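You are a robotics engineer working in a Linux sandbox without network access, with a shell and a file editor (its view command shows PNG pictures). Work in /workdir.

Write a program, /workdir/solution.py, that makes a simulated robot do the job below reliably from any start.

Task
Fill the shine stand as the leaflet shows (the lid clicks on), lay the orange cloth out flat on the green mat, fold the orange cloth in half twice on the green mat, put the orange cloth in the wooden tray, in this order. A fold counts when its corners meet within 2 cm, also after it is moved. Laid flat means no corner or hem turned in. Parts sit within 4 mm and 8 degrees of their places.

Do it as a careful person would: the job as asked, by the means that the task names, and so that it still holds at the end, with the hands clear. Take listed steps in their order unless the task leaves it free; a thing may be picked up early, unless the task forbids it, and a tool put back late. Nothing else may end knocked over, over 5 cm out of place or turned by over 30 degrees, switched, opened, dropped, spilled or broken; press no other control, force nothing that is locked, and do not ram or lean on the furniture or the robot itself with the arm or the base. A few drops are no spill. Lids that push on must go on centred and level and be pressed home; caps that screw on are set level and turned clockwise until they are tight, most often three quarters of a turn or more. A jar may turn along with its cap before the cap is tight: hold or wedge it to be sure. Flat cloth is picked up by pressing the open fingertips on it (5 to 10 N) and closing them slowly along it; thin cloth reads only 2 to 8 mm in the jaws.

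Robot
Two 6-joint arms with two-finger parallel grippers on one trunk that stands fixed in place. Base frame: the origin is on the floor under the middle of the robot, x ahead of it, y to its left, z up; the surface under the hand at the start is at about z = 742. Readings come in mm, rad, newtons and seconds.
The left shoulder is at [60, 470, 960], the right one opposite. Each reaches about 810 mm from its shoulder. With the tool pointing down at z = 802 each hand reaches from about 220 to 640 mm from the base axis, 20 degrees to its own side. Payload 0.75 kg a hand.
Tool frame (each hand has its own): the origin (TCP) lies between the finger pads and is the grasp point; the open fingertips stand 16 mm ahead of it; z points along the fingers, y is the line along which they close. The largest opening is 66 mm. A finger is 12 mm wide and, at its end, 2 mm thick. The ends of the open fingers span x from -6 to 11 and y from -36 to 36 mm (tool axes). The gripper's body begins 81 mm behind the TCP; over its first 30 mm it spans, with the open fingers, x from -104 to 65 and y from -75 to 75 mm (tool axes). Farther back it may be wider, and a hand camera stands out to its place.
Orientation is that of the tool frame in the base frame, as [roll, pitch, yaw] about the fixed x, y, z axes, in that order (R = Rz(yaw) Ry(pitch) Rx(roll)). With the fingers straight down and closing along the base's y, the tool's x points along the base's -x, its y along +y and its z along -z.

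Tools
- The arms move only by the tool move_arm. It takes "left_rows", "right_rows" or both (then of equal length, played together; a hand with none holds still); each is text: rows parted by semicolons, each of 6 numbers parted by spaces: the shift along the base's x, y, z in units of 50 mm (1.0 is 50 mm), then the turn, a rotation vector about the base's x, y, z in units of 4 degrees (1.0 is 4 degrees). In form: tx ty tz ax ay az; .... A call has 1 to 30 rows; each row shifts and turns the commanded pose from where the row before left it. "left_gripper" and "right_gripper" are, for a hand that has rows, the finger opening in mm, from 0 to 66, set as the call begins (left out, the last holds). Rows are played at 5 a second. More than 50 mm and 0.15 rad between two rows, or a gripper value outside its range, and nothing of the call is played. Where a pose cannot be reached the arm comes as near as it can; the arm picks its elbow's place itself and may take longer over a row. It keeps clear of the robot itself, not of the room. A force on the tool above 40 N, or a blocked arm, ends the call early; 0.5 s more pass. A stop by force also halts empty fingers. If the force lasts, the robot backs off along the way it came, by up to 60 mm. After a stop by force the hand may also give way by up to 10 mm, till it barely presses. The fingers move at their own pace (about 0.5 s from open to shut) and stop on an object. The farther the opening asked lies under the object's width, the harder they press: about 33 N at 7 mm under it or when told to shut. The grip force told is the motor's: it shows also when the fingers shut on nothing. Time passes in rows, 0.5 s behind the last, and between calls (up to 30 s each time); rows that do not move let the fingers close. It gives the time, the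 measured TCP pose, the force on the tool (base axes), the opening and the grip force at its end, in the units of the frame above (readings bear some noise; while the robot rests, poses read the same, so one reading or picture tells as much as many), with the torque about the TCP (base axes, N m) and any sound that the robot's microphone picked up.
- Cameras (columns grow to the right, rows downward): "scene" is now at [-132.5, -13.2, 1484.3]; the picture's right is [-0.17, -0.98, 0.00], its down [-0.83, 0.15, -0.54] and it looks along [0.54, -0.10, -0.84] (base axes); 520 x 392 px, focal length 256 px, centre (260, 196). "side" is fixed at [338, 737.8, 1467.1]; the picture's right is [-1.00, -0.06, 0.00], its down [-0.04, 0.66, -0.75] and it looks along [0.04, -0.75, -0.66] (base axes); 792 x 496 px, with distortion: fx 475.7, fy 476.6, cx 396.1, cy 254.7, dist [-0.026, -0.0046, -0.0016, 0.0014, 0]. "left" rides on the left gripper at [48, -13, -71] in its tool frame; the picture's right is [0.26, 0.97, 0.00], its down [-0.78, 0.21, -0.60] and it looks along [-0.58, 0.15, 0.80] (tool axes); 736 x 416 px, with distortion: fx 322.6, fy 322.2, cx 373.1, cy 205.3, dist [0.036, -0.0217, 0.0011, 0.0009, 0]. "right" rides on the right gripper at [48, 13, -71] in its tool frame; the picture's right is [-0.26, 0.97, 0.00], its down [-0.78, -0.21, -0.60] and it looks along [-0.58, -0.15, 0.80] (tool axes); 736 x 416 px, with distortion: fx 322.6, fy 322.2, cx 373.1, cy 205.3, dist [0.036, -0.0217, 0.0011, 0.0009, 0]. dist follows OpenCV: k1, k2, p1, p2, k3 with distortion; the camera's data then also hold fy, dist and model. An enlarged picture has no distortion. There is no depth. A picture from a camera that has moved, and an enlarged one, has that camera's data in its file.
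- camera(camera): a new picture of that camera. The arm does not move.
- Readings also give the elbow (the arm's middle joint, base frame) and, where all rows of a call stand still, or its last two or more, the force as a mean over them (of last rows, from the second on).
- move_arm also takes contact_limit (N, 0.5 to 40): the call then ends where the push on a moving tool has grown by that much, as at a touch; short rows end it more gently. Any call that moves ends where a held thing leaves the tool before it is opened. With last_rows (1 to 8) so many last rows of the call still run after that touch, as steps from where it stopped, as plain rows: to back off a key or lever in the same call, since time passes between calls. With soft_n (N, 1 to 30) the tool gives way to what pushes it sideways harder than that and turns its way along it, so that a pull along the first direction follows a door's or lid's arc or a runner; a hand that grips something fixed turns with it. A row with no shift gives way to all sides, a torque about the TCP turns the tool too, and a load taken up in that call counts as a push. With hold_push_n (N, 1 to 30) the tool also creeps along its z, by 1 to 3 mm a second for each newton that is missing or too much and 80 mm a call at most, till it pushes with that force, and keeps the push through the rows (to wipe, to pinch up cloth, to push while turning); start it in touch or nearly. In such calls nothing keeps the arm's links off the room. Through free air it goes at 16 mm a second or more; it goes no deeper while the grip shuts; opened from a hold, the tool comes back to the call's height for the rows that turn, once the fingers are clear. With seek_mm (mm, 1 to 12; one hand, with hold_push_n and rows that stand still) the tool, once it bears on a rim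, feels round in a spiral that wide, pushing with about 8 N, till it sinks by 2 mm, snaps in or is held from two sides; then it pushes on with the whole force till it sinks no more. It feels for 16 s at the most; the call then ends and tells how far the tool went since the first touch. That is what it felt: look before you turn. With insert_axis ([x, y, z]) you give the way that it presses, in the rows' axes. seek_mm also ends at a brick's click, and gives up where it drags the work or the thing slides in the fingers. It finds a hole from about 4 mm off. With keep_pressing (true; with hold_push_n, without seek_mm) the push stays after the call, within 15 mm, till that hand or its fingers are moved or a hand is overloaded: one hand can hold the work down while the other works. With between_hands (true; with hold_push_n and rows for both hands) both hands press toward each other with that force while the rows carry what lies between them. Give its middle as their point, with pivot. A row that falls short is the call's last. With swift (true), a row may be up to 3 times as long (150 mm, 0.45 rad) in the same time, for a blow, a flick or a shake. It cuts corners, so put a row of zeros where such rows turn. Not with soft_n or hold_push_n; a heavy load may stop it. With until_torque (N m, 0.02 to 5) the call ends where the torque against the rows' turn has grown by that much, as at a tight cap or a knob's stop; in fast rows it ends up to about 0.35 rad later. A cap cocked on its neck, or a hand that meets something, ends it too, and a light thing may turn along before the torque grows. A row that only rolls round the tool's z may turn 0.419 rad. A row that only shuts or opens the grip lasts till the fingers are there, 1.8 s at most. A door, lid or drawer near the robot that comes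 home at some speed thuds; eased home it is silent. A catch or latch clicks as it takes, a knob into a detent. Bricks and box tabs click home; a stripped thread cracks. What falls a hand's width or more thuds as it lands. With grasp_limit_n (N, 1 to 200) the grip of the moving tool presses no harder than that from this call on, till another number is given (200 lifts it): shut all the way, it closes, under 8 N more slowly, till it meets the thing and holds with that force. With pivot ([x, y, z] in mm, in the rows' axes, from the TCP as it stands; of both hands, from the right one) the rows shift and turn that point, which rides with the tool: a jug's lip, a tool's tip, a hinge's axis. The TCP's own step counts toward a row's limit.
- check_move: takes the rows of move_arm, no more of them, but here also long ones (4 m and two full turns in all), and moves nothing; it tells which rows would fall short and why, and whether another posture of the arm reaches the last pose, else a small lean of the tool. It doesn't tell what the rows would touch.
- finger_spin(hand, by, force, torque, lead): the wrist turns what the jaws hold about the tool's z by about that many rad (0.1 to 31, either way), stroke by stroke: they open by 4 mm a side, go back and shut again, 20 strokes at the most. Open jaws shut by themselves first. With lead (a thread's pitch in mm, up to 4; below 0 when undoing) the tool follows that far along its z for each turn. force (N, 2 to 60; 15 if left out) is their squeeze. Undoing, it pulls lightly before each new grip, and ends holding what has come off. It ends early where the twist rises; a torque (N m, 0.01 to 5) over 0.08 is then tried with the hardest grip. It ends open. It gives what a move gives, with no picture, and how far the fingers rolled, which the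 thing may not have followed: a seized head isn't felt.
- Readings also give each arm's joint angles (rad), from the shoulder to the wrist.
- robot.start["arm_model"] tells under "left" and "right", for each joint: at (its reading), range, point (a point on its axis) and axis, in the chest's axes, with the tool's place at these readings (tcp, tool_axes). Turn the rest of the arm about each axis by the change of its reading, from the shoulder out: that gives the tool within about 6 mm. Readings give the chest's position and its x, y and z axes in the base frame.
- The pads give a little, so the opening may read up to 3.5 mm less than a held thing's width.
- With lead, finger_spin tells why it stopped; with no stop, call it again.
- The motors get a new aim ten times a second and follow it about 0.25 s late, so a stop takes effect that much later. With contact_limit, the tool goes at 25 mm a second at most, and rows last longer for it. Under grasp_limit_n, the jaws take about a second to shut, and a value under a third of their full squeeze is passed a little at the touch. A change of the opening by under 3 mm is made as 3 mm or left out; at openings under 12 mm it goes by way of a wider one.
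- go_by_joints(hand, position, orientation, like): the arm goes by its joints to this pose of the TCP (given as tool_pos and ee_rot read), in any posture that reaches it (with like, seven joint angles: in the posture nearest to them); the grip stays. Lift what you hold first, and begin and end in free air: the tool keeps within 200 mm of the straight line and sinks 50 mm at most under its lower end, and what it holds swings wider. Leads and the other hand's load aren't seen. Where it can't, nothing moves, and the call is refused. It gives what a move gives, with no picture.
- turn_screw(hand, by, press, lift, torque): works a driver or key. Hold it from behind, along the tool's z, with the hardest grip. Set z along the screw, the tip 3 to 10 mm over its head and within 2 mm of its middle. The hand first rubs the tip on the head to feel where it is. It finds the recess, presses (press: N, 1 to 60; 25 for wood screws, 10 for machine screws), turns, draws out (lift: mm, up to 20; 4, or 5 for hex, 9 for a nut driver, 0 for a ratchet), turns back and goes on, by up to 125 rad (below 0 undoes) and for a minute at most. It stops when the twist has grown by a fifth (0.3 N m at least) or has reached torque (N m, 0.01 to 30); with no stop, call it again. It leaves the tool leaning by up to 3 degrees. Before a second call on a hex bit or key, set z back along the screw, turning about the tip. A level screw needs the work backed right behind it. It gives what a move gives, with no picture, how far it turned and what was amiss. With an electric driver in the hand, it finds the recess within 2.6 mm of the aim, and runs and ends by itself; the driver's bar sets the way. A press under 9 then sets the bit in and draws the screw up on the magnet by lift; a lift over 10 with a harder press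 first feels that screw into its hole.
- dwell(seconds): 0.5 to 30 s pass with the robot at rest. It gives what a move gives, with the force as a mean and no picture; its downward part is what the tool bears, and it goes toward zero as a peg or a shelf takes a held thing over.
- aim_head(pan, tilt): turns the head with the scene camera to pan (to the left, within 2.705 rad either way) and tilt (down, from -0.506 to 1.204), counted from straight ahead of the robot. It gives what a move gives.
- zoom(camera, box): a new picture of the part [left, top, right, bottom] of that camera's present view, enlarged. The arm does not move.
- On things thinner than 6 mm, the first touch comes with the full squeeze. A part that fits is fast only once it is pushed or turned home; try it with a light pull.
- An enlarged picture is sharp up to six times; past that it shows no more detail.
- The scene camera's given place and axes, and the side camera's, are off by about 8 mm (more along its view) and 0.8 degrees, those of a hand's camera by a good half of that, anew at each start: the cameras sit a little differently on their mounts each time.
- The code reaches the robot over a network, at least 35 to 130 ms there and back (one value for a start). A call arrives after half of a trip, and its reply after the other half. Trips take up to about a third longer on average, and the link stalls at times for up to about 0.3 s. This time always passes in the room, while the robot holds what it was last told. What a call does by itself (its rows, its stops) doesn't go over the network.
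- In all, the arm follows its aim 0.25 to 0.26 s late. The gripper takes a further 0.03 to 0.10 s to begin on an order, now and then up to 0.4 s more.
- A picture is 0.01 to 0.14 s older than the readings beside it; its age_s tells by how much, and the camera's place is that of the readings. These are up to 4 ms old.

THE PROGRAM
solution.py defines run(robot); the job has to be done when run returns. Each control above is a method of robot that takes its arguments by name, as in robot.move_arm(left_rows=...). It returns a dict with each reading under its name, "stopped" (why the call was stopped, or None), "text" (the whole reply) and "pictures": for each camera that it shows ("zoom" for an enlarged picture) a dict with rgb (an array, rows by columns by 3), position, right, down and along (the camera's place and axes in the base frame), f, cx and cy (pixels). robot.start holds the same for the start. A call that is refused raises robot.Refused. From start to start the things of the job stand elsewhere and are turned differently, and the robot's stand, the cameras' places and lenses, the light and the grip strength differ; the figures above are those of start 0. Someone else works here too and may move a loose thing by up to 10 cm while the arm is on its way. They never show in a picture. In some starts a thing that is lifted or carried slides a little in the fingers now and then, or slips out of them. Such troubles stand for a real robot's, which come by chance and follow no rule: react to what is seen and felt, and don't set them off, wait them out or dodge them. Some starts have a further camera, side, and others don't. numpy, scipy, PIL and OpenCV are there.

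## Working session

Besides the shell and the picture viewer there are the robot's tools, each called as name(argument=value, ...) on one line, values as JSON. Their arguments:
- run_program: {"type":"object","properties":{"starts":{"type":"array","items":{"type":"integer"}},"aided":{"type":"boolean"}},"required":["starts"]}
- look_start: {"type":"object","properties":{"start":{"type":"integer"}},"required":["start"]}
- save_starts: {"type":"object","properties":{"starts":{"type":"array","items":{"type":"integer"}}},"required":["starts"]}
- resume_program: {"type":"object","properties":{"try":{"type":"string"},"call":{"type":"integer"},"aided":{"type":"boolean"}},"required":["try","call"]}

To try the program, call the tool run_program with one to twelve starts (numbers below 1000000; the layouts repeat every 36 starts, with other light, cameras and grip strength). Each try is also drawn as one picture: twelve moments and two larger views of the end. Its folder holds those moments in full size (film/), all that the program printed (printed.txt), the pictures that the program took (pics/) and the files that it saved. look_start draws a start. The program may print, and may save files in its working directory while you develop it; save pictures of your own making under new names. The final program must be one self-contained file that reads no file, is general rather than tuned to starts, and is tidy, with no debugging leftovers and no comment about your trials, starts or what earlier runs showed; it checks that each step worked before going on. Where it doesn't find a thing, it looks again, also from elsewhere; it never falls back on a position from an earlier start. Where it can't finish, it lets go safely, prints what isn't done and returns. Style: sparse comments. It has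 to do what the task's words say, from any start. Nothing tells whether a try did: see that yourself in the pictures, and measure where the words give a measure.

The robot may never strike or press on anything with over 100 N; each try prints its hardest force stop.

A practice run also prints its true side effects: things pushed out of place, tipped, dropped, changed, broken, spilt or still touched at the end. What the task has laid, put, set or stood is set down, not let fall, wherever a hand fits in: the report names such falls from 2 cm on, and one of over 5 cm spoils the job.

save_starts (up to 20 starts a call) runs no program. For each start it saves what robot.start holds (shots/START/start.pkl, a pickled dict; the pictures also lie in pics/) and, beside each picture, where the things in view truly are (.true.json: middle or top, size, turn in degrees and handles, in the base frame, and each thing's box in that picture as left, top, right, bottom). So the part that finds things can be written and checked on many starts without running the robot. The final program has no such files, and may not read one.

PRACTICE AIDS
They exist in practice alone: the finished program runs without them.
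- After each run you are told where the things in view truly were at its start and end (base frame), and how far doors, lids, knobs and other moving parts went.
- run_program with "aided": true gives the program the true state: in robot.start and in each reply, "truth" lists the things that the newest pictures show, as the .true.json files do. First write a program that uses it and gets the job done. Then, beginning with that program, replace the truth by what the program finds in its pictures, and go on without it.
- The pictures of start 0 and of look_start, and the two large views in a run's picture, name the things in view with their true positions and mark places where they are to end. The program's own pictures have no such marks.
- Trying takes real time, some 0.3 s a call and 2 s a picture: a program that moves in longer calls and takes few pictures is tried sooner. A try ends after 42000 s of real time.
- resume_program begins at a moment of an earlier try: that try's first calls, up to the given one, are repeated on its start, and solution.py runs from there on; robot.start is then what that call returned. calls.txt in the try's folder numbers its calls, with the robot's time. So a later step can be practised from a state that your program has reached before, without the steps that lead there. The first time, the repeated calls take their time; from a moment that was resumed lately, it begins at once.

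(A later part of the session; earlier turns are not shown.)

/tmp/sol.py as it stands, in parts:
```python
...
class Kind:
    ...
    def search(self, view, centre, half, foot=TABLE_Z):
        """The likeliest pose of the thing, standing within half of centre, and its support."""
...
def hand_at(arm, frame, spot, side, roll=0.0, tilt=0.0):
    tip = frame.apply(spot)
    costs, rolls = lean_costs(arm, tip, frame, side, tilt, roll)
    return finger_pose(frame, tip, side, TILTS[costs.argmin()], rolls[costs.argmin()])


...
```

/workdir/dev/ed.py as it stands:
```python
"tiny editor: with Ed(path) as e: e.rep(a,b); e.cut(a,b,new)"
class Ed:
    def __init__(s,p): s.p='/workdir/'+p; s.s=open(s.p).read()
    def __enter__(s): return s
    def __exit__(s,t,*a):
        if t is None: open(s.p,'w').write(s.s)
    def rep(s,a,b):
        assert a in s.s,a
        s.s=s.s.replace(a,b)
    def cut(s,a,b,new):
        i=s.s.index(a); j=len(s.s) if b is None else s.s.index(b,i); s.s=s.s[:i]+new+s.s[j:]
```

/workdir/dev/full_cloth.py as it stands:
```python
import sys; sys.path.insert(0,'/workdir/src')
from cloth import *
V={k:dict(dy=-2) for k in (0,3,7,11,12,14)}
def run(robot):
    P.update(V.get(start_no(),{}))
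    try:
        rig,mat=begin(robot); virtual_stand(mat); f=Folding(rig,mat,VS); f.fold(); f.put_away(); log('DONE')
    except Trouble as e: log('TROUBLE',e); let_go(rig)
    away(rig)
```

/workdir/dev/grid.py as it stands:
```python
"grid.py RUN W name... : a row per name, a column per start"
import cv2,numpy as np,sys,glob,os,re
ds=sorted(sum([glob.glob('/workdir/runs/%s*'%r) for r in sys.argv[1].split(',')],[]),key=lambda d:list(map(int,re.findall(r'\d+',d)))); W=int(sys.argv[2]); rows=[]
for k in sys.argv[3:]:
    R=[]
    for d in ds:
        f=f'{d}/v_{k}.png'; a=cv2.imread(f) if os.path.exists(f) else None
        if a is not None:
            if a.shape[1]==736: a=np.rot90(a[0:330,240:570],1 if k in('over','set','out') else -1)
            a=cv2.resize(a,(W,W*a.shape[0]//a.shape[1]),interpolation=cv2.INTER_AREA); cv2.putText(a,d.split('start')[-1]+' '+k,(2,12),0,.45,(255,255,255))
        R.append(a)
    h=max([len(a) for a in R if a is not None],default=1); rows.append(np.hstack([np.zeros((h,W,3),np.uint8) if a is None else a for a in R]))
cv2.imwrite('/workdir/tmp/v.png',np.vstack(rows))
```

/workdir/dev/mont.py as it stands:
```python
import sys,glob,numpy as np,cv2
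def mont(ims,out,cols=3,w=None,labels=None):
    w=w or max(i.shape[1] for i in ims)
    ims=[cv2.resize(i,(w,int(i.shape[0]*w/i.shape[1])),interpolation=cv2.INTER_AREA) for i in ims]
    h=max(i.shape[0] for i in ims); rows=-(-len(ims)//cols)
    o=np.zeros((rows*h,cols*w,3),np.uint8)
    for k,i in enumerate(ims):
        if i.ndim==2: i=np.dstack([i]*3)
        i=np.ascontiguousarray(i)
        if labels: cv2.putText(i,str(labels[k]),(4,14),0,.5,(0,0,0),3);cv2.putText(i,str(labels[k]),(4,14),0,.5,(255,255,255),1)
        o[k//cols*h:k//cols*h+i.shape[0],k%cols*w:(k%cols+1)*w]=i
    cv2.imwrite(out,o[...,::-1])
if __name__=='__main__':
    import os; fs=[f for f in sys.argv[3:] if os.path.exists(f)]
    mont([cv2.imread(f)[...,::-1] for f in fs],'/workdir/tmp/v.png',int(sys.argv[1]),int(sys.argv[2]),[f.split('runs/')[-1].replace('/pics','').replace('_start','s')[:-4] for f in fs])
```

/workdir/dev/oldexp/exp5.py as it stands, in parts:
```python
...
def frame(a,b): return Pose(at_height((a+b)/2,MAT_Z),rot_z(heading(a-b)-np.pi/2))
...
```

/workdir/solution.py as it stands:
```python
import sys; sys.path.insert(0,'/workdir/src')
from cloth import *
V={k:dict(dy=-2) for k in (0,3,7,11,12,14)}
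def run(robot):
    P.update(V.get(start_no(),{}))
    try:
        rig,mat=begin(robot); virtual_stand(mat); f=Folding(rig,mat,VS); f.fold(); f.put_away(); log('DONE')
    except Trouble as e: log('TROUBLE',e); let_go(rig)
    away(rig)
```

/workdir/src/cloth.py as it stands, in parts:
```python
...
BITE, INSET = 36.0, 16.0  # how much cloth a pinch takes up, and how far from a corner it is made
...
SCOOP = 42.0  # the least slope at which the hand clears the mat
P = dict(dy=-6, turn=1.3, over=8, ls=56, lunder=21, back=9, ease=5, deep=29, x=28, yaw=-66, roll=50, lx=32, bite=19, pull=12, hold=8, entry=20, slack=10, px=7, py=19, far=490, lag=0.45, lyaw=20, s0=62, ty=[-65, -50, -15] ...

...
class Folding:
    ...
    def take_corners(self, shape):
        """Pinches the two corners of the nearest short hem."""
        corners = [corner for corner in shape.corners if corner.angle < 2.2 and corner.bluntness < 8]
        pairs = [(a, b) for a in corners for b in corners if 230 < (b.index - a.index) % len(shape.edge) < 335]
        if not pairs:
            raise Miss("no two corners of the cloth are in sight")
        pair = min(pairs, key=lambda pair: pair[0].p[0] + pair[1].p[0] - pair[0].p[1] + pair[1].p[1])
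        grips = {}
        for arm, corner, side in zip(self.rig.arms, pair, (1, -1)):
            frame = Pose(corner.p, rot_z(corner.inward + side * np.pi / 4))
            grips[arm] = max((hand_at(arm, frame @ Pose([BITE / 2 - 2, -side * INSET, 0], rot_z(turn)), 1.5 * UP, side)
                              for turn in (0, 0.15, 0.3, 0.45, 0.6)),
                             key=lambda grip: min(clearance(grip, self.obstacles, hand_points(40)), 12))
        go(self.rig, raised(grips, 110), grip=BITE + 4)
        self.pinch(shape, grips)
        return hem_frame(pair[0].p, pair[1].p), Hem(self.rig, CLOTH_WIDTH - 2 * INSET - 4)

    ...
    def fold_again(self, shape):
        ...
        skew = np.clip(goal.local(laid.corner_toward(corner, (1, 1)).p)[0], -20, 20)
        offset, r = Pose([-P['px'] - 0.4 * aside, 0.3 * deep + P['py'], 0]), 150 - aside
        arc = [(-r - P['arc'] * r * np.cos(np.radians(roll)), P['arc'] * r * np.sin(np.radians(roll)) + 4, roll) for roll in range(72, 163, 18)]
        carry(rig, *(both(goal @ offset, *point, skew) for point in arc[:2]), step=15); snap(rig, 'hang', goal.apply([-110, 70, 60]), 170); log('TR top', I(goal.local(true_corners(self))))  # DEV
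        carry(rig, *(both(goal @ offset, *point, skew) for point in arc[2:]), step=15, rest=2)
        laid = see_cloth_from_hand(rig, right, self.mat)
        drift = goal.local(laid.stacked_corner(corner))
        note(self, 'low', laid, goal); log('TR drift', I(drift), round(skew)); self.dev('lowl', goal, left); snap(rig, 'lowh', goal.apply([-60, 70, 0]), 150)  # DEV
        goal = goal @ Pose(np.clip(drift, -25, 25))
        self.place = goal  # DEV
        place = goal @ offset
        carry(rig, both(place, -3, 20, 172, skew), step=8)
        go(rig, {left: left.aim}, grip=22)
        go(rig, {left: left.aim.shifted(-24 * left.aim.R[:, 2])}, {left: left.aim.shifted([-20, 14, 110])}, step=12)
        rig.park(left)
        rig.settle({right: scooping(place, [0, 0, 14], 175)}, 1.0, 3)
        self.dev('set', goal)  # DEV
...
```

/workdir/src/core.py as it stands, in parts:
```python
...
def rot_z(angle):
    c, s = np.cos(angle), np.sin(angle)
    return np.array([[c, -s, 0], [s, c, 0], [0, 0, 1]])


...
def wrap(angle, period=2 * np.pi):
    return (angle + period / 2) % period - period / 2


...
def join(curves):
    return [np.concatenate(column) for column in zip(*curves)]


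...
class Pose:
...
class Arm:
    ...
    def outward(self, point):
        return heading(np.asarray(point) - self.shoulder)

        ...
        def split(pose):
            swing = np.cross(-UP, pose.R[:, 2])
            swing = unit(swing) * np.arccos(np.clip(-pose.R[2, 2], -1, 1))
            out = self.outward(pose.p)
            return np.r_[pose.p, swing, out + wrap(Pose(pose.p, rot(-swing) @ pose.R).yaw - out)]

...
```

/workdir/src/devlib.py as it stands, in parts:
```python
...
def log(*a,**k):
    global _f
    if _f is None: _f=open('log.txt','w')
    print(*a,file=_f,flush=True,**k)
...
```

run_program(starts=[1,2,3,5,7,8,12,15], aided=true)

```text
start 1: the program ran to its end; ended at 244 s after 165 calls; force stops 0; side effects: none; picture: runs/077_start1/film.png
truly, at the start (base frame, mm): small wax tin middle [241.0, 160.0, 754.0], turned 138.0 degrees; white lotion bottle middle [260.0, 334.0, 775.0], turned 57.0 degrees; red shine brush middle [347.0, 161.0, 756.0], turned 128.0 degrees; dauber middle [355.0, 330.0, 797.0], turned -90.0 degrees; blue tin lid middle [252.0, 263.0, 745.0], turned 96.0 degrees; orange cloth middle [457.0, -59.0, 753.0], its own corners [[545.0, 43.0, 744.0], [607.0, -102.0, 743.0], [417.0, -199.0, 743.0], [280.0, 29.0, 743.0]], 52% lying open; green mat top [445.0, -100.0, 742.0], turned -90.0 degrees; wooden tray top [415.0, -450.0, 745.0], turned -90.0 degrees; cork filler middle [410.0, 450.0, 762.0], turned 0.0 degrees; steel shank middle [305.0, 450.0, 762.0], turned 0.0 degrees; dark heel lift middle [410.0, 541.0, 763.0], turned -90.0 degrees; steel toe plate middle [516.0, 538.0, 761.0], turned -90.0 degrees; pale heel lift middle [305.0, 541.0, 763.0], turned -90.0 degrees; pale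 heel lift middle [410.0, 636.0, 763.0], turned -90.0 degrees; ribbed top piece middle [515.0, 636.0, 763.0], turned -90.0 degrees; dark heel lift middle [305.0, 636.0, 763.0], turned -90.0 degrees
truly, at the end (base frame, mm): small wax tin middle [241.0, 160.0, 754.0], turned 138.0 degrees; white lotion bottle middle [260.0, 334.0, 775.0], turned 57.0 degrees; red shine brush middle [347.0, 161.0, 756.0], turned 128.0 degrees; dauber middle [355.0, 330.0, 797.0], turned -90.0 degrees; blue tin lid middle [252.0, 263.0, 745.0], turned 96.0 degrees; orange cloth middle [409.0, -443.0, 750.0], its own corners [[500.0, -370.0, 752.0], [486.0, -373.0, 746.0], [497.0, -376.0, 746.0], [489.0, -368.0, 751.0]], 25% lying open; green mat top [445.0, -100.0, 742.0], turned -90.0 degrees; wooden tray top [415.0, -450.0, 745.0], turned -90.0 degrees; steel shank middle [305.0, 450.0, 762.0], turned 0.0 degrees; pale heel lift middle [305.0, 541.0, 763.0], turned -90.0 degrees; cork filler middle [410.0, 450.0, 762.0], turned 0.0 degrees; dark heel lift middle [410.0, 541.0, 763.0], turned -90.0 degrees; wooden tray middle [415.0, -450.0, 753.0], turned -90.0 degrees; dark heel lift middle [305.0, 636.0, 763.0], turned -90.0 degrees; pale heel lift middle [410.0, 636.0, 763.0], turned -90.0 degrees; steel toe plate middle [516.0, 538.0, 761.0], turned -90.0 degrees

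start 2: the program ran to its end; ended at 252 s after 175 calls; force stops 0; side effects: none; picture: runs/077_start2/film.png
truly, at the start (base frame, mm): small wax tin middle [346.0, 220.0, 754.0], turned -91.0 degrees; white lotion bottle middle [277.0, 337.0, 775.0], turned 16.0 degrees; red shine brush middle [412.0, 205.0, 755.0], turned -93.0 degrees; dauber middle [405.0, 330.0, 797.0], turned -90.0 degrees; blue tin lid middle [487.0, 374.0, 745.0], turned 3.0 degrees; orange cloth middle [465.0, -57.0, 753.0], its own corners [[538.0, 55.0, 744.0], [622.0, -76.0, 743.0], [438.0, -206.0, 743.0], [276.0, 5.0, 743.0]], 52% lying open; green mat top [495.0, -100.0, 742.0], turned -90.0 degrees; wooden tray top [465.0, -450.0, 745.0], turned -90.0 degrees; steel shank middle [355.0, 450.0, 762.0], turned 0.0 degrees; cork filler middle [460.0, 450.0, 762.0], turned 0.0 degrees
truly, at the end (base frame, mm): small wax tin middle [346.0, 220.0, 754.0], turned -91.0 degrees; red shine brush middle [412.0, 205.0, 755.0], turned -93.0 degrees; dauber middle [405.0, 330.0, 797.0], turned -90.0 degrees; blue tin lid middle [487.0, 374.0, 745.0], turned 3.0 degrees; orange cloth middle [457.0, -441.0, 751.0], its own corners [[546.0, -369.0, 753.0], [533.0, -371.0, 746.0], [545.0, -374.0, 746.0], [539.0, -372.0, 750.0]], 25% lying open; green mat top [495.0, -100.0, 742.0], turned -90.0 degrees; wooden tray top [465.0, -450.0, 745.0], turned -90.0 degrees; steel shank middle [355.0, 450.0, 762.0], turned 0.0 degrees; cork filler middle [460.0, 450.0, 762.0], turned 0.0 degrees; dark heel lift middle [460.0, 541.0, 763.0], turned -90.0 degrees; wooden tray middle [465.0, -450.0, 753.0], turned -90.0 degrees; steel toe plate middle [566.0, 538.0, 761.0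], turned -90.0 degrees

start 3: the program ran to its end; ended at 269 s after 177 calls; force stops 0; side effects: none; picture: runs/077_start3/film.png
truly, at the start (base frame, mm): small wax tin middle [305.0, 183.0, 754.0], turned 148.0 degrees; white lotion bottle middle [502.0, 366.0, 775.0], turned 154.0 degrees; red shine brush middle [406.0, 233.0, 755.0], turned -81.0 degrees; dauber middle [405.0, 330.0, 797.0], turned -90.0 degrees; blue tin lid middle [332.0, 305.0, 745.0], turned -2.0 degrees; orange cloth middle [461.0, -102.0, 753.0], its own corners [[550.0, -2.0, 744.0], [613.0, -147.0, 743.0], [410.0, -242.0, 743.0], [287.0, -8.0, 743.0]], 52% lying open; green mat top [495.0, -100.0, 742.0], turned -90.0 degrees; wooden tray top [465.0, -450.0, 745.0], turned -90.0 degrees; steel shank middle [355.0, 450.0, 762.0], turned 0.0 degrees; cork filler middle [460.0, 450.0, 762.0], turned 0.0 degrees; pale heel lift middle [355.0, 541.0, 763.0], turned -90.0 degrees; dark heel lift middle [460.0, 541.0, 763.0], turned -90.0 degrees
truly, at the end (base frame, mm): small wax tin middle [305.0, 183.0, 754.0], turned 148.0 degrees; white lotion bottle middle [502.0, 366.0, 775.0], turned 154.0 degrees; red shine brush middle [406.0, 233.0, 755.0], turned -81.0 degrees; blue tin lid middle [332.0, 305.0, 745.0], turned -2.0 degrees; orange cloth middle [454.0, -445.0, 751.0], its own corners [[545.0, -371.0, 752.0], [532.0, -377.0, 746.0], [543.0, -381.0, 746.0], [533.0, -371.0, 749.0]], 26% lying open; green mat top [495.0, -100.0, 742.0], turned -90.0 degrees; wooden tray top [465.0, -450.0, 745.0], turned -90.0 degrees; steel shank middle [355.0, 450.0, 762.0], turned 0.0 degrees; cork filler middle [460.0, 450.0, 762.0], turned 0.0 degrees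; wooden tray middle [465.0, -450.0, 753.0], turned -90.0 degrees

start 5: the program ran to its end; ended at 253 s after 171 calls; force stops 0; side effects: none; picture: runs/077_start5/film.png
truly, at the start (base frame, mm): small wax tin middle [346.0, 110.0, 754.0], turned 154.0 degrees; white lotion bottle middle [350.0, 237.0, 775.0], turned -147.0 degrees; red shine brush middle [446.0, 107.0, 756.0], turned 115.0 degrees; dauber middle [455.0, 280.0, 797.0], turned -90.0 degrees; blue tin lid middle [590.0, 302.0, 745.0], turned -35.0 degrees; orange cloth middle [527.0, -128.0, 753.0], its own corners [[588.0, -11.0, 744.0], [685.0, -136.0, 743.0], [512.0, -275.0, 743.0], [336.0, -83.0, 743.0]], 51% lying open; green mat top [545.0, -150.0, 742.0], turned -90.0 degrees; wooden tray top [515.0, -500.0, 745.0], turned -90.0 degrees; steel shank middle [405.0, 400.0, 762.0], turned 0.0 degrees; cork filler middle [510.0, 400.0, 762.0], turned 0.0 degrees; pale heel lift middle [405.0, 491.0, 763.0], turned -90.0 degrees
truly, at the end (base frame, mm): small wax tin middle [346.0, 110.0, 754.0], turned 154.0 degrees; white lotion bottle middle [350.0, 237.0, 775.0], turned -147.0 degrees; red shine brush middle [446.0, 107.0, 756.0], turned 115.0 degrees; dauber middle [455.0, 280.0, 797.0], turned -90.0 degrees; blue tin lid middle [590.0, 302.0, 745.0], turned -35.0 degrees; orange cloth middle [509.0, -496.0, 750.0], its own corners [[598.0, -417.0, 753.0], [583.0, -427.0, 746.0], [593.0, -428.0, 746.0], [587.0, -413.0, 750.0]], 26% lying open; green mat top [545.0, -150.0, 742.0], turned -90.0 degrees; wooden tray top [515.0, -500.0, 745.0], turned -90.0 degrees; pale heel lift middle [405.0, 491.0, 763.0], turned -90.0 degrees; steel shank middle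 [405.0, 400.0, 762.0], turned 0.0 degrees; dark heel lift middle [405.0, 586.0, 763.0], turned -90.0 degrees; dark heel lift middle [510.0, 491.0, 763.0], turned -90.0 degrees; cork filler middle [510.0, 400.0, 762.0], turned 0.0 degrees; pale heel lift middle [510.0, 586.0, 763.0], turned -90.0 degrees; wooden tray middle [515.0, -500.0, 753.0], turned -90.0 degrees; steel toe plate middle [616.0, 488.0, 761.0], turned -90.0 degrees

start 7: the program ran to its end; ended at 266 s after 173 calls; force stops 0; side effects: none; picture: runs/077_start7/film.png
truly, at the start (base frame, mm): small wax tin middle [250.0, 124.0, 754.0], turned -81.0 degrees; white lotion bottle middle [274.0, 306.0, 775.0], turned 52.0 degrees; red shine brush middle [348.0, 125.0, 755.0], turned 99.0 degrees; dauber middle [355.0, 280.0, 797.0], turned -90.0 degrees; blue tin lid middle [246.0, 223.0, 745.0], turned 100.0 degrees; orange cloth middle [448.0, -109.0, 753.0], its own corners [[516.0, 4.0, 744.0], [603.0, -128.0, 743.0], [424.0, -259.0, 743.0], [261.0, -54.0, 743.0]], 51% lying open; green mat top [445.0, -150.0, 742.0], turned -90.0 degrees; wooden tray top [415.0, -500.0, 745.0], turned -90.0 degrees; cork filler middle [410.0, 400.0, 762.0], turned 0.0 degrees; steel shank middle [305.0, 400.0, 762.0], turned 0.0 degrees; dark heel lift middle [410.0, 491.0, 763.0], turned -90.0 degrees; pale heel lift middle [305.0, 491.0, 763.0], turned -90.0 degrees; steel toe plate middle [516.0, 488.0, 761.0], turned -90.0 degrees; pale heel lift middle [410.0, 586.0, 763.0], turned -90.0 degrees; dark heel lift middle [305.0, 586.0, 763.0], turned -90.0 degrees
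truly, at the end (base frame, mm): white lotion bottle middle [274.0, 306.0, 775.0], turned 52.0 degrees; blue tin lid middle [246.0, 223.0, 745.0], turned 100.0 degrees; orange cloth middle [408.0, -494.0, 751.0], its own corners [[497.0, -421.0, 750.0], [483.0, -422.0, 746.0], [495.0, -426.0, 746.0], [486.0, -422.0, 750.0]], 25% lying open; green mat top [445.0, -150.0, 742.0], turned -90.0 degrees; wooden tray top [415.0, -500.0, 745.0], turned -90.0 degrees; steel shank middle [305.0, 400.0, 762.0], turned 0.0 degrees; dark heel lift middle [410.0, 491.0, 763.0], turned -90.0 degrees; wooden tray middle [415.0, -500.0, 753.0], turned -90.0 degrees; steel toe plate middle [516.0, 488.0, 761.0], turned -90.0 degrees

start 8: the program ran to its end; ended at 261 s after 167 calls; force stops 0; side effects: none; picture: runs/077_start8/film.png
truly, at the start (base frame, mm): small wax tin middle [295.0, 96.0, 754.0], turned 152.0 degrees; white lotion bottle middle [288.0, 283.0, 775.0], turned -95.0 degrees; red shine brush middle [386.0, 135.0, 755.0], turned 112.0 degrees; dauber middle [405.0, 230.0, 797.0], turned -90.0 degrees; blue tin lid middle [295.0, 210.0, 745.0], turned -87.0 degrees; orange cloth middle [543.0, -167.0, 753.0], its own corners [[643.0, -81.0, 744.0], [688.0, -232.0, 743.0], [471.0, -297.0, 743.0], [381.0, -54.0, 743.0]], 52% lying open; green mat top [495.0, -200.0, 742.0], turned -90.0 degrees; wooden tray top [465.0, -550.0, 745.0], turned -90.0 degrees; steel shank middle [355.0, 350.0, 762.0], turned 0.0 degrees; cork filler middle [460.0, 350.0, 762.0], turned 0.0 degrees; pale heel lift middle [355.0, 441.0, 763.0], turned -90.0 degrees
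truly, at the end (base frame, mm): small wax tin middle [295.0, 96.0, 754.0], turned 152.0 degrees; white lotion bottle middle [288.0, 283.0, 775.0], turned -95.0 degrees; red shine brush middle [386.0, 135.0, 755.0], turned 112.0 degrees; dauber middle [405.0, 230.0, 797.0], turned -90.0 degrees; blue tin lid middle [295.0, 210.0, 745.0], turned -87.0 degrees; orange cloth middle [456.0, -540.0, 751.0], its own corners [[544.0, -466.0, 753.0], [532.0, -469.0, 746.0], [545.0, -474.0, 746.0], [536.0, -468.0, 750.0]], 25% lying open; green mat top [495.0, -200.0, 742.0], turned -90.0 degrees; wooden tray top [465.0, -550.0, 745.0], turned -90.0 degrees; pale heel lift middle [355.0, 441.0, 763.0], turned -90.0 degrees; steel shank middle [355.0, 350.0, 762.0], turned 0.0 degrees; dark heel lift middle [460.0, 441.0, 763.0], turned -90.0 degrees; cork filler middle [460.0, 350.0, 762.0], turned 0.0 degrees; wooden tray middle [465.0, -550.0, 753.0], turned -90.0 degrees; steel toe plate middle [566.0, 438.0, 761.0], turned -90.0 degrees

start 12: the program ran to its end; ended at 329 s after 212 calls; force stops 0; side effects: none; picture: runs/077_start12/film.png
truly, at the start (base frame, mm): small wax tin middle [349.0, 92.0, 754.0], turned -71.0 degrees; white lotion bottle middle [372.0, 274.0, 775.0], turned 178.0 degrees; red shine brush middle [445.0, 120.0, 755.0], turned -109.0 degrees; dauber middle [455.0, 230.0, 797.0], turned -90.0 degrees; blue tin lid middle [451.0, 293.0, 745.0], turned 69.0 degrees; orange cloth middle [505.0, -187.0, 753.0], its own corners [[593.0, -87.0, 744.0], [657.0, -232.0, 743.0], [455.0, -328.0, 743.0], [330.0, -96.0, 743.0]], 52% lying open; green mat top [545.0, -200.0, 742.0], turned -90.0 degrees; wooden tray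 top [515.0, -550.0, 745.0], turned -90.0 degrees; wooden tray middle [515.0, -550.0, 753.0], turned -90.0 degrees; steel shank middle [405.0, 350.0, 762.0], turned 0.0 degrees
truly, at the end (base frame, mm): small wax tin middle [349.0, 92.0, 754.0], turned -71.0 degrees; white lotion bottle middle [372.0, 274.0, 775.0], turned 178.0 degrees; red shine brush middle [445.0, 120.0, 755.0], turned -109.0 degrees; dauber middle [455.0, 230.0, 797.0], turned -90.0 degrees; blue tin lid middle [451.0, 293.0, 745.0], turned 69.0 degrees; orange cloth middle [508.0, -540.0, 751.0], its own corners [[603.0, -476.0, 750.0], [584.0, -470.0, 746.0], [597.0, -473.0, 746.0], [587.0, -464.0, 751.0]], 26% lying open; green mat top [545.0, -200.0, 742.0], turned -90.0 degrees; wooden tray top [515.0, -550.0, 745.0], turned -90.0 degrees; pale heel lift middle [405.0, 441.0, 763.0], turned -90.0 degrees; dark heel lift middle [405.0, 536.0, 763.0], turned -90.0 degrees; steel shank middle [405.0, 350.0, 762.0], turned 0.0 degrees; dark heel lift middle [510.0, 441.0, 763.0], turned -90.0 degrees; pale heel lift middle [510.0, 536.0, 763.0], turned -90.0 degrees; wooden tray middle [515.0, -550.0, 753.0], turned -90.0 degrees; cork filler middle [510.0, 350.0, 762.0], turned 0.0 degrees; steel toe plate middle [616.0, 438.0, 761.0], turned -90.0 degrees
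Laying the cloth out again: the cloth does not lie flat

start 15: the program ran to its end; ended at 258 s after 178 calls; force stops 0; side effects: none; picture: runs/077_start15/film.png
truly, at the start (base frame, mm): small wax tin middle [305.0, 127.0, 754.0], turned -74.0 degrees; white lotion bottle middle [270.0, 372.0, 775.0], turned -58.0 degrees; red shine brush middle [381.0, 187.0, 755.0], turned 92.0 degrees; dauber middle [405.0, 280.0, 797.0], turned -90.0 degrees; blue tin lid middle [257.0, 281.0, 745.0], turned 35.0 degrees; orange cloth middle [462.0, -176.0, 753.0], its own corners [[552.0, -78.0, 743.0], [613.0, -224.0, 743.0], [409.0, -318.0, 743.0], [289.0, -78.0, 743.0]], 53% lying open; green mat top [495.0, -150.0, 742.0], turned -90.0 degrees; wooden tray top [465.0, -500.0, 745.0], turned -90.0 degrees; steel shank middle [355.0, 400.0, 762.0], turned 0.0 degrees; cork filler middle [460.0, 400.0, 762.0], turned 0.0 degrees; pale heel lift middle [355.0, 491.0, 763.0], turned -90.0 degrees; dark heel lift middle [460.0, 491.0, 763.0], turned -90.0 degrees; steel toe plate middle [566.0, 488.0, 761.0], turned -90.0 degrees
truly, at the end (base frame, mm): small wax tin middle [305.0, 127.0, 754.0], turned -74.0 degrees; white lotion bottle middle [270.0, 372.0, 775.0], turned -58.0 degrees; red shine brush middle [381.0, 187.0, 755.0], turned 92.0 degrees; dauber middle [405.0, 280.0, 797.0], turned -90.0 degrees; blue tin lid middle [257.0, 281.0, 745.0], turned 35.0 degrees; orange cloth middle [458.0, -491.0, 751.0], its own corners [[552.0, -418.0, 753.0], [530.0, -420.0, 746.0], [543.0, -424.0, 746.0], [539.0, -418.0, 751.0]], 25% lying open; green mat top [495.0, -150.0, 742.0], turned -90.0 degrees; wooden tray top [465.0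, -500.0, 745.0], turned -90.0 degrees; pale heel lift middle [355.0, 491.0, 763.0], turned -90.0 degrees; steel shank middle [355.0, 400.0, 762.0], turned 0.0 degrees; dark heel lift middle [355.0, 586.0, 763.0], turned -90.0 degrees; dark heel lift middle [460.0, 491.0, 763.0], turned -90.0 degrees; cork filler middle [460.0, 400.0, 762.0], turned 0.0 degrees; wooden tray middle [465.0, -500.0, 753.0], turned -90.0 degrees; pale heel lift middle [460.0, 586.0, 763.0], turned -90.0 degrees; steel toe plate middle [566.0, 488.0, 761.0], turned -90.0 degrees
```

```bash
cd /workdir; python3 dev/rep.py 077
```

```text
1:  z2 e180  0.98  z2 e185  0.99  F1 8 (3,-2,2|-6,-4,0)  turn 3,4  up 2,5 S140[-11,7,0]  held [25,19] 1,5 2.5  drift [-16,-6,0] 18  F2 17 (5,-2|-1,8|1,-3|4,2)  jaw 3.2  END 16 dy 6,0,5  !DONE
2:  z2 e201  0.99  z2 e209  0.99  F1 7 (-1,-5,1|-4,-5,0)  turn 5,0  up 4,1 S140[-11,6,0]  held [25,20] 3,5 2.5  drift [-21,-8,0] 14  F2 17 (9,-1|0,10|4,-3|1,4)  jaw 3.3  END 15 dy 7,-1,5  !DONE
3:  z2 e201  0.99  z2 e206  0.99  F1 8 (6,0,1|-8,0,0)  turn -1,6  up -2,9 S145[-11,5,0]  held [25,20] -4,9 2.4  drift [-16,-7,0] 20  F2 17 (9,-2|3,12|1,-1|10,9)  jaw 3.3  END 16 dy 2,-3,1  !DONE
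5:  z2 e203  0.99  z2 e204  1.0  F1 9 (-1,-4,1|-3,-8,0)  turn 4,-1  up 2,0 S137[-11,7,0]  held [30,21] 2,2 2.6  drift [-17,-7,0] 15  F2 22 (10,0|-6,7|-1,-3|2,1)  jaw 3.2  END 19 dy 9,1,12  !DONE
7:  z2 e177  1.0  z2 e183  1.0  F1 6 (6,0,2|-4,0,0)  turn 2,6  up 0,7 S144[-9,5,0]  held [27,21] -1,9 2.5  drift [-19,-9,0] 18  F2 14 (6,-1|2,10|-1,-2|3,7)  jaw 3.0  END 15 dy 4,2,2  !DONE
8:  z4 e204  0.99  z1 e214  1.0  F1 9 (5,0,2|-8,-3,0)  turn 1,5  up 0,7 S141[-12,8,0]  held [25,19] -1,8 2.4  drift [-18,-6,0] 16  F2 17 (5,1|-1,11|-2,-2|2,7)  jaw 3.2  END 14 dy 5,-1,2  !DONE
12:  z2 e210  0.94  !SAY flatten the cloth does not lie flat  z2 e208  0.97  z2 e209  0.98  F1 10 (10,1,2|-8,0,0)  turn -1,10  up -3,10 S143[-12,8,0]  held [26,20] -4,9 2.6  drift [-13,-6,0] 20  F2 15 (4,-2|5,11|0,-3|7,6)  jaw 3.0  END 20 dy 6,7,10  !DONE
15:  z2 e207  0.99  z2 e208  1.0  F1 7 (4,-4,2|-6,0,0)  turn 3,4  up 0,4 S139[-11,8,0]  held [27,22] -2,6 2.5  drift [-13,-6,0] 20  F2 22 (10,-2|2,12|1,-3|5,4)  jaw 3.1  END 23 dy 7,2,7  !DONE
```

```bash
cd /workdir; cp src/cloth.py dev/cloth_077.py; cat > dev/ab.py <<'E'
"offsets NR-FR / NL-FL / mean(L)-mean(R) in the fold's frame, by stage"
import glob,re,sys,numpy as np
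J=lambda v:','.join('%d'%round(x) for x in v)
A={}
for d in sorted(sum([glob.glob('/workdir/runs/%s_*'%r) for r in sys.argv[1:]],[]),key=lambda d:list(map(int,re.findall(r'\d+',d)))):
    S={}
    for l in open(d+'/log.txt'):
        w=l.split(); m=re.search(r'\[\[.*?\]\]',l); c=m and np.array(eval(m.group(0)))
        if c is None or len(c)!=4 or w[0] not in('NOTE','TR'): continue
        k=w[1]
        if k=='fold1': c=np.c_[-c[:,1],c[:,0],c[:,2]]
        elif k in('face','r0','r1','r2','tow','tray'): c=np.c_[c[:,1],-c[:,0],c[:,2]]
        elif k not in('turn','up','held','sw1','apex','top','low','set','out','fold2'): continue
        S[k]=np.r_[(c[2]-c[1])[:2],(c[3]-c[0])[:2],((c[0]+c[3]-c[1]-c[2])/2)[:2]]
    for k in S: A.setdefault(k,[]).append(S[k])
for k,v in A.items():
    v=np.array(v); print('%6s'%k,len(v),*['%s %5.1f±%.1f'%a for a in zip(('Rx','Ry','Lx','Ly','dx','dy'),v.mean(0),v.std(0))],sep='  ')
E
python3 dev/ab.py 077; python3 dev/grid.py 077 230 sw1 apex hang lowh fold2 face h2 tray
```

```text
 fold1  8  Rx   3.0±2.8  Ry  -6.4±1.9  Lx   1.8±2.6  Ly   4.2±3.7  dx -294.5±0.8  dy  -3.3±5.8
  turn  8  Rx   2.9±3.0  Ry  -8.0±2.1  Lx   2.0±2.1  Ly   4.2±3.3  dx -293.6±1.8  dy  13.9±6.6
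    up  8  Rx   2.8±2.7  Ry  -7.9±2.5  Lx   0.4±2.1  Ly   5.4±3.4  dx -296.8±1.3  dy   4.4±2.4
  held  8  Rx   1.2±2.9  Ry -10.0±1.6  Lx  -1.0±2.6  Ly   7.8±1.2  dx -286.1±2.5  dy  29.8±2.5
   sw1  8  Rx   1.8±2.6  Ry  -9.2±2.1  Lx   2.0±1.9  Ly   6.8±3.6  dx -279.4±2.6  dy  22.5±4.8
  apex  8  Rx   2.2±3.2  Ry  -8.9±2.1  Lx   4.0±3.4  Ly   6.4±2.8  dx -231.9±1.9  dy   0.8±4.3
   top  8  Rx   0.9±3.3  Ry  -9.0±2.1  Lx   4.4±2.9  Ly   4.9±2.8  dx -126.9±4.9  dy  18.1±0.9
   low  8  Rx   0.6±3.0  Ry  -9.4±2.1  Lx  -2.0±2.8  Ly   0.9±3.0  dx  10.7±3.7  dy  19.8±1.3
   set  8  Rx  -0.1±3.3  Ry -11.8±1.8  Lx  -3.9±1.5  Ly   0.5±3.0  dx   5.5±2.9  dy  10.4±1.5
   out  8  Rx  -0.1±3.3  Ry -12.6±1.5  Lx  -3.0±3.7  Ly   6.1±2.8  dx   5.3±2.1  dy  -1.9±0.9
 fold2  8  Rx  -0.1±3.3  Ry -12.6±1.5  Lx  -3.0±3.7  Ly   6.1±2.8  dx   5.3±2.1  dy  -1.9±0.9
  face  8  Rx   1.4±3.4  Ry -12.6±1.8  Lx  -4.4±3.7  Ly   6.0±2.9  dx   5.9±2.7  dy  -1.8±2.1
    r0  8  Rx   1.6±3.1  Ry -12.8±1.9  Lx  -4.4±3.5  Ly   6.0±2.9  dx   5.9±2.7  dy  -1.9±1.9
    r1  8  Rx   1.8±3.1  Ry -12.9±1.9  Lx  -4.1±3.5  Ly   6.0±2.9  dx   5.8±2.7  dy  -1.9±1.9
    r2  8  Rx   1.5±3.3  Ry -12.9±1.9  Lx  -4.0±3.3  Ly   6.0±2.9  dx   5.6±2.6  dy  -2.1±1.8
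   tow  8  Rx  -1.5±0.9  Ry -11.8±1.3  Lx   0.4±2.2  Ly   9.9±2.4  dx   2.6±1.9  dy  -2.8±2.2
  tray  8  Rx  -3.4±1.1  Ry -11.9±1.1  Lx   1.5±4.5  Ly  11.1±2.6  dx   5.1±3.4  dy  -3.8±2.3
```

View /workdir/tmp/v.png

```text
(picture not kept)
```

```bash
cd /workdir; PYTHONPATH=dev python3 - <<'E'
from ed import Ed
with Ed('src/cloth.py') as e:
    e.rep("dy=-6, turn=1.3, over=8,","dy=-9, turn=1.3, over=6.5,")
    e.rep("px=7, py=19","px=12, py=21.5")
    e.rep("np.clip(drift, -25, 25)","np.clip(drift, -35, 20)")
with Ed('dev/full_cloth.py') as e:
    e.cut("V={","def run","V={k:dict(dy=-12) for k in (0,3,7,11,12,14)}\n")
E
grep -n "is_flat\|RESULT flat\|SAY" runs/077_start12/log.txt; ls runs/077_start12 | head -80; python3 dev/mont.py 3 600 $(ls runs/077_start12/pics/*zoom*.png | sed -n '2,10p')
```

```text
5:RESULT flat 0.94 [293,316,292,347]
8:is_flat [297,317,292,351] [3,2,2,2] [84,93,94,80] 0 0.953
10:is_flat [300,318,292,356] [2,3,2,2] [87,96,93,80] 0 0.97
11:SAY flatten the cloth does not lie flat
16:RESULT flat 0.97 [294,343,294,346]
19:is_flat [300,348,292,350] [3,2,2,1] [83,88,95,81] 0 0.999
21:RESULT flat 0.98 [294,349,297,349]
23:is_flat [300,348,292,350] [3,2,2,1] [83,88,95,81] 0 0.999
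calls.txt
face.pkl
film
film.png
flat.pkl
flat0.pkl
fold1.pkl
fold2.pkl
k01 flat0.pkl
k02 flat0.pkl
k03 flat.pkl
k04 lay1.pkl
k05 fold1.pkl
k06 turn.pkl
k07 l0.pkl
k08 l1.pkl
k09 l2.pkl
k10 t0.pkl
k11 t1.pkl
k12 t2.pkl
k13 t3.pkl
k14 held.pkl
k15 apex.pkl
k16 low.pkl
k17 lowl.pkl
k18 set.pkl
k19 out.pkl
k20 fold2.pkl
k21 face.pkl
k22 r0.pkl
k23 r1.pkl
k24 r2.pkl
k25 tray.pkl
log.txt
pics
printed.txt
solution.py
turn.pkl
v_apex.png
v_face.png
v_flat.png
v_flat0.png
v_fold1.png
v_fold2.png
v_gl.png
v_gr.png
v_h2.png
v_hang.png
v_held.png
v_hl.png
v_hr.png
v_in.png
v_l0.png
v_l1.png
v_l2.png
v_lay1.png
v_low.png
v_lowh.png
v_lowl.png
v_out.png
v_r0.png
v_r1.png
v_r2.png
v_set.png
v_sw0.png
v_sw1.png
v_t0.png
v_t1.png
v_t2.png
v_t3.png
v_tray.png
v_turn.png
v_up.png
```

View /workdir/tmp/v.png

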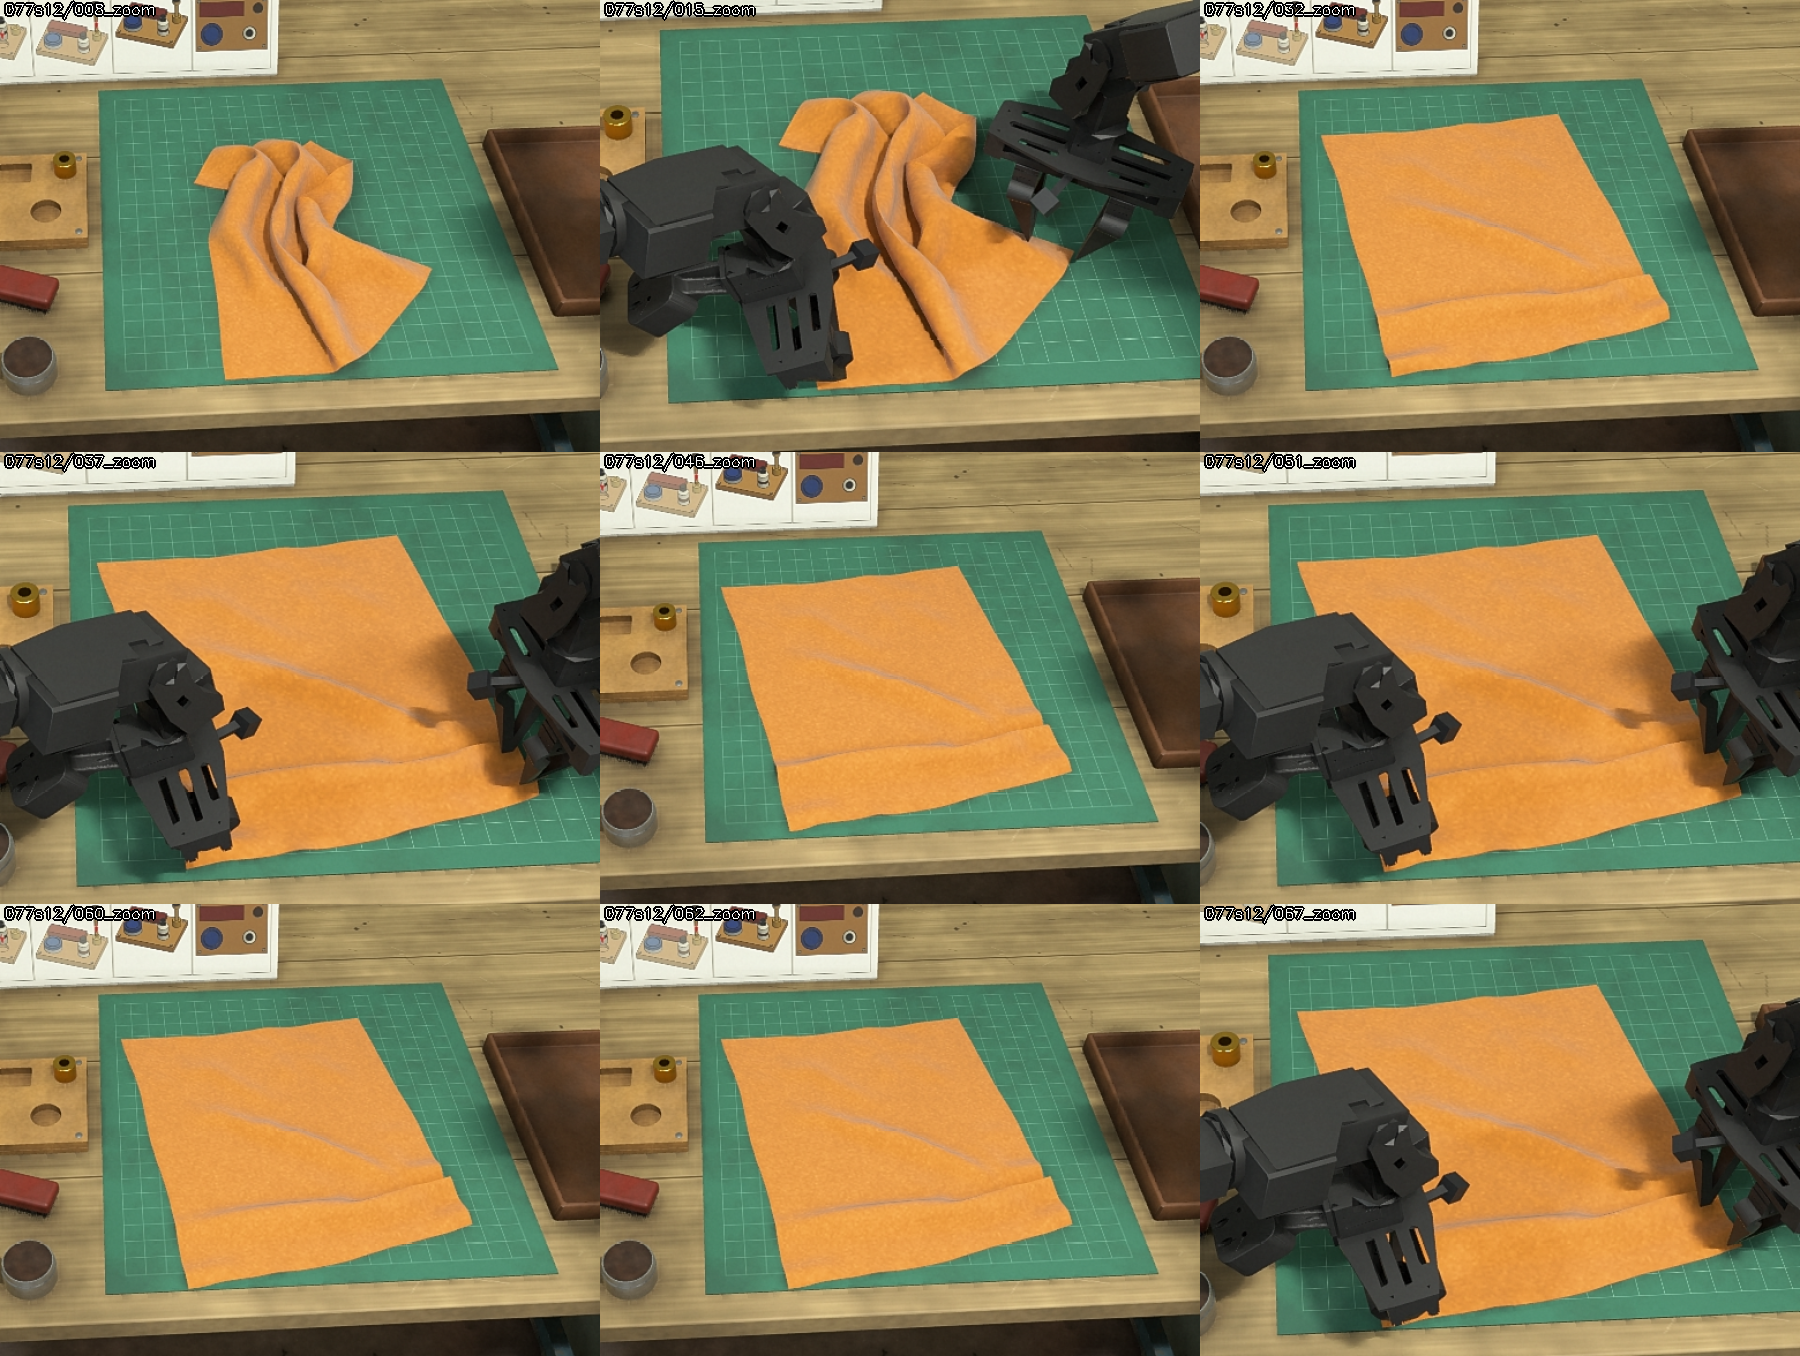

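```bash
cd /workdir; PYTHONPATH=dev python3 - <<'E'
from ed import Ed
with Ed('src/cloth.py') as e:
    e.rep("""            grips[arm] = max((hand_at(arm, frame @ Pose([BITE / 2 - 2, -side * INSET, 0], rot_z(turn)), 1.5 * UP, side)
                              for turn in (0, 0.15, 0.3, 0.45, 0.6)),
""","""            twist = wrap(frame.yaw) + side * np.pi / 2 - arm.outward(corner.p)
            grips[arm] = max((hand_at(arm, frame @ Pose([BITE / 2 - 2, -side * INSET, 0], rot_z(turn)), 1.5 * UP, side)
                              for turn in np.clip(twist + np.arange(5) * 0.15, -2.9, 2.9) - twist),
""")
E
cp dev/full_cloth.py solution.py
```

```text
(no output)
```

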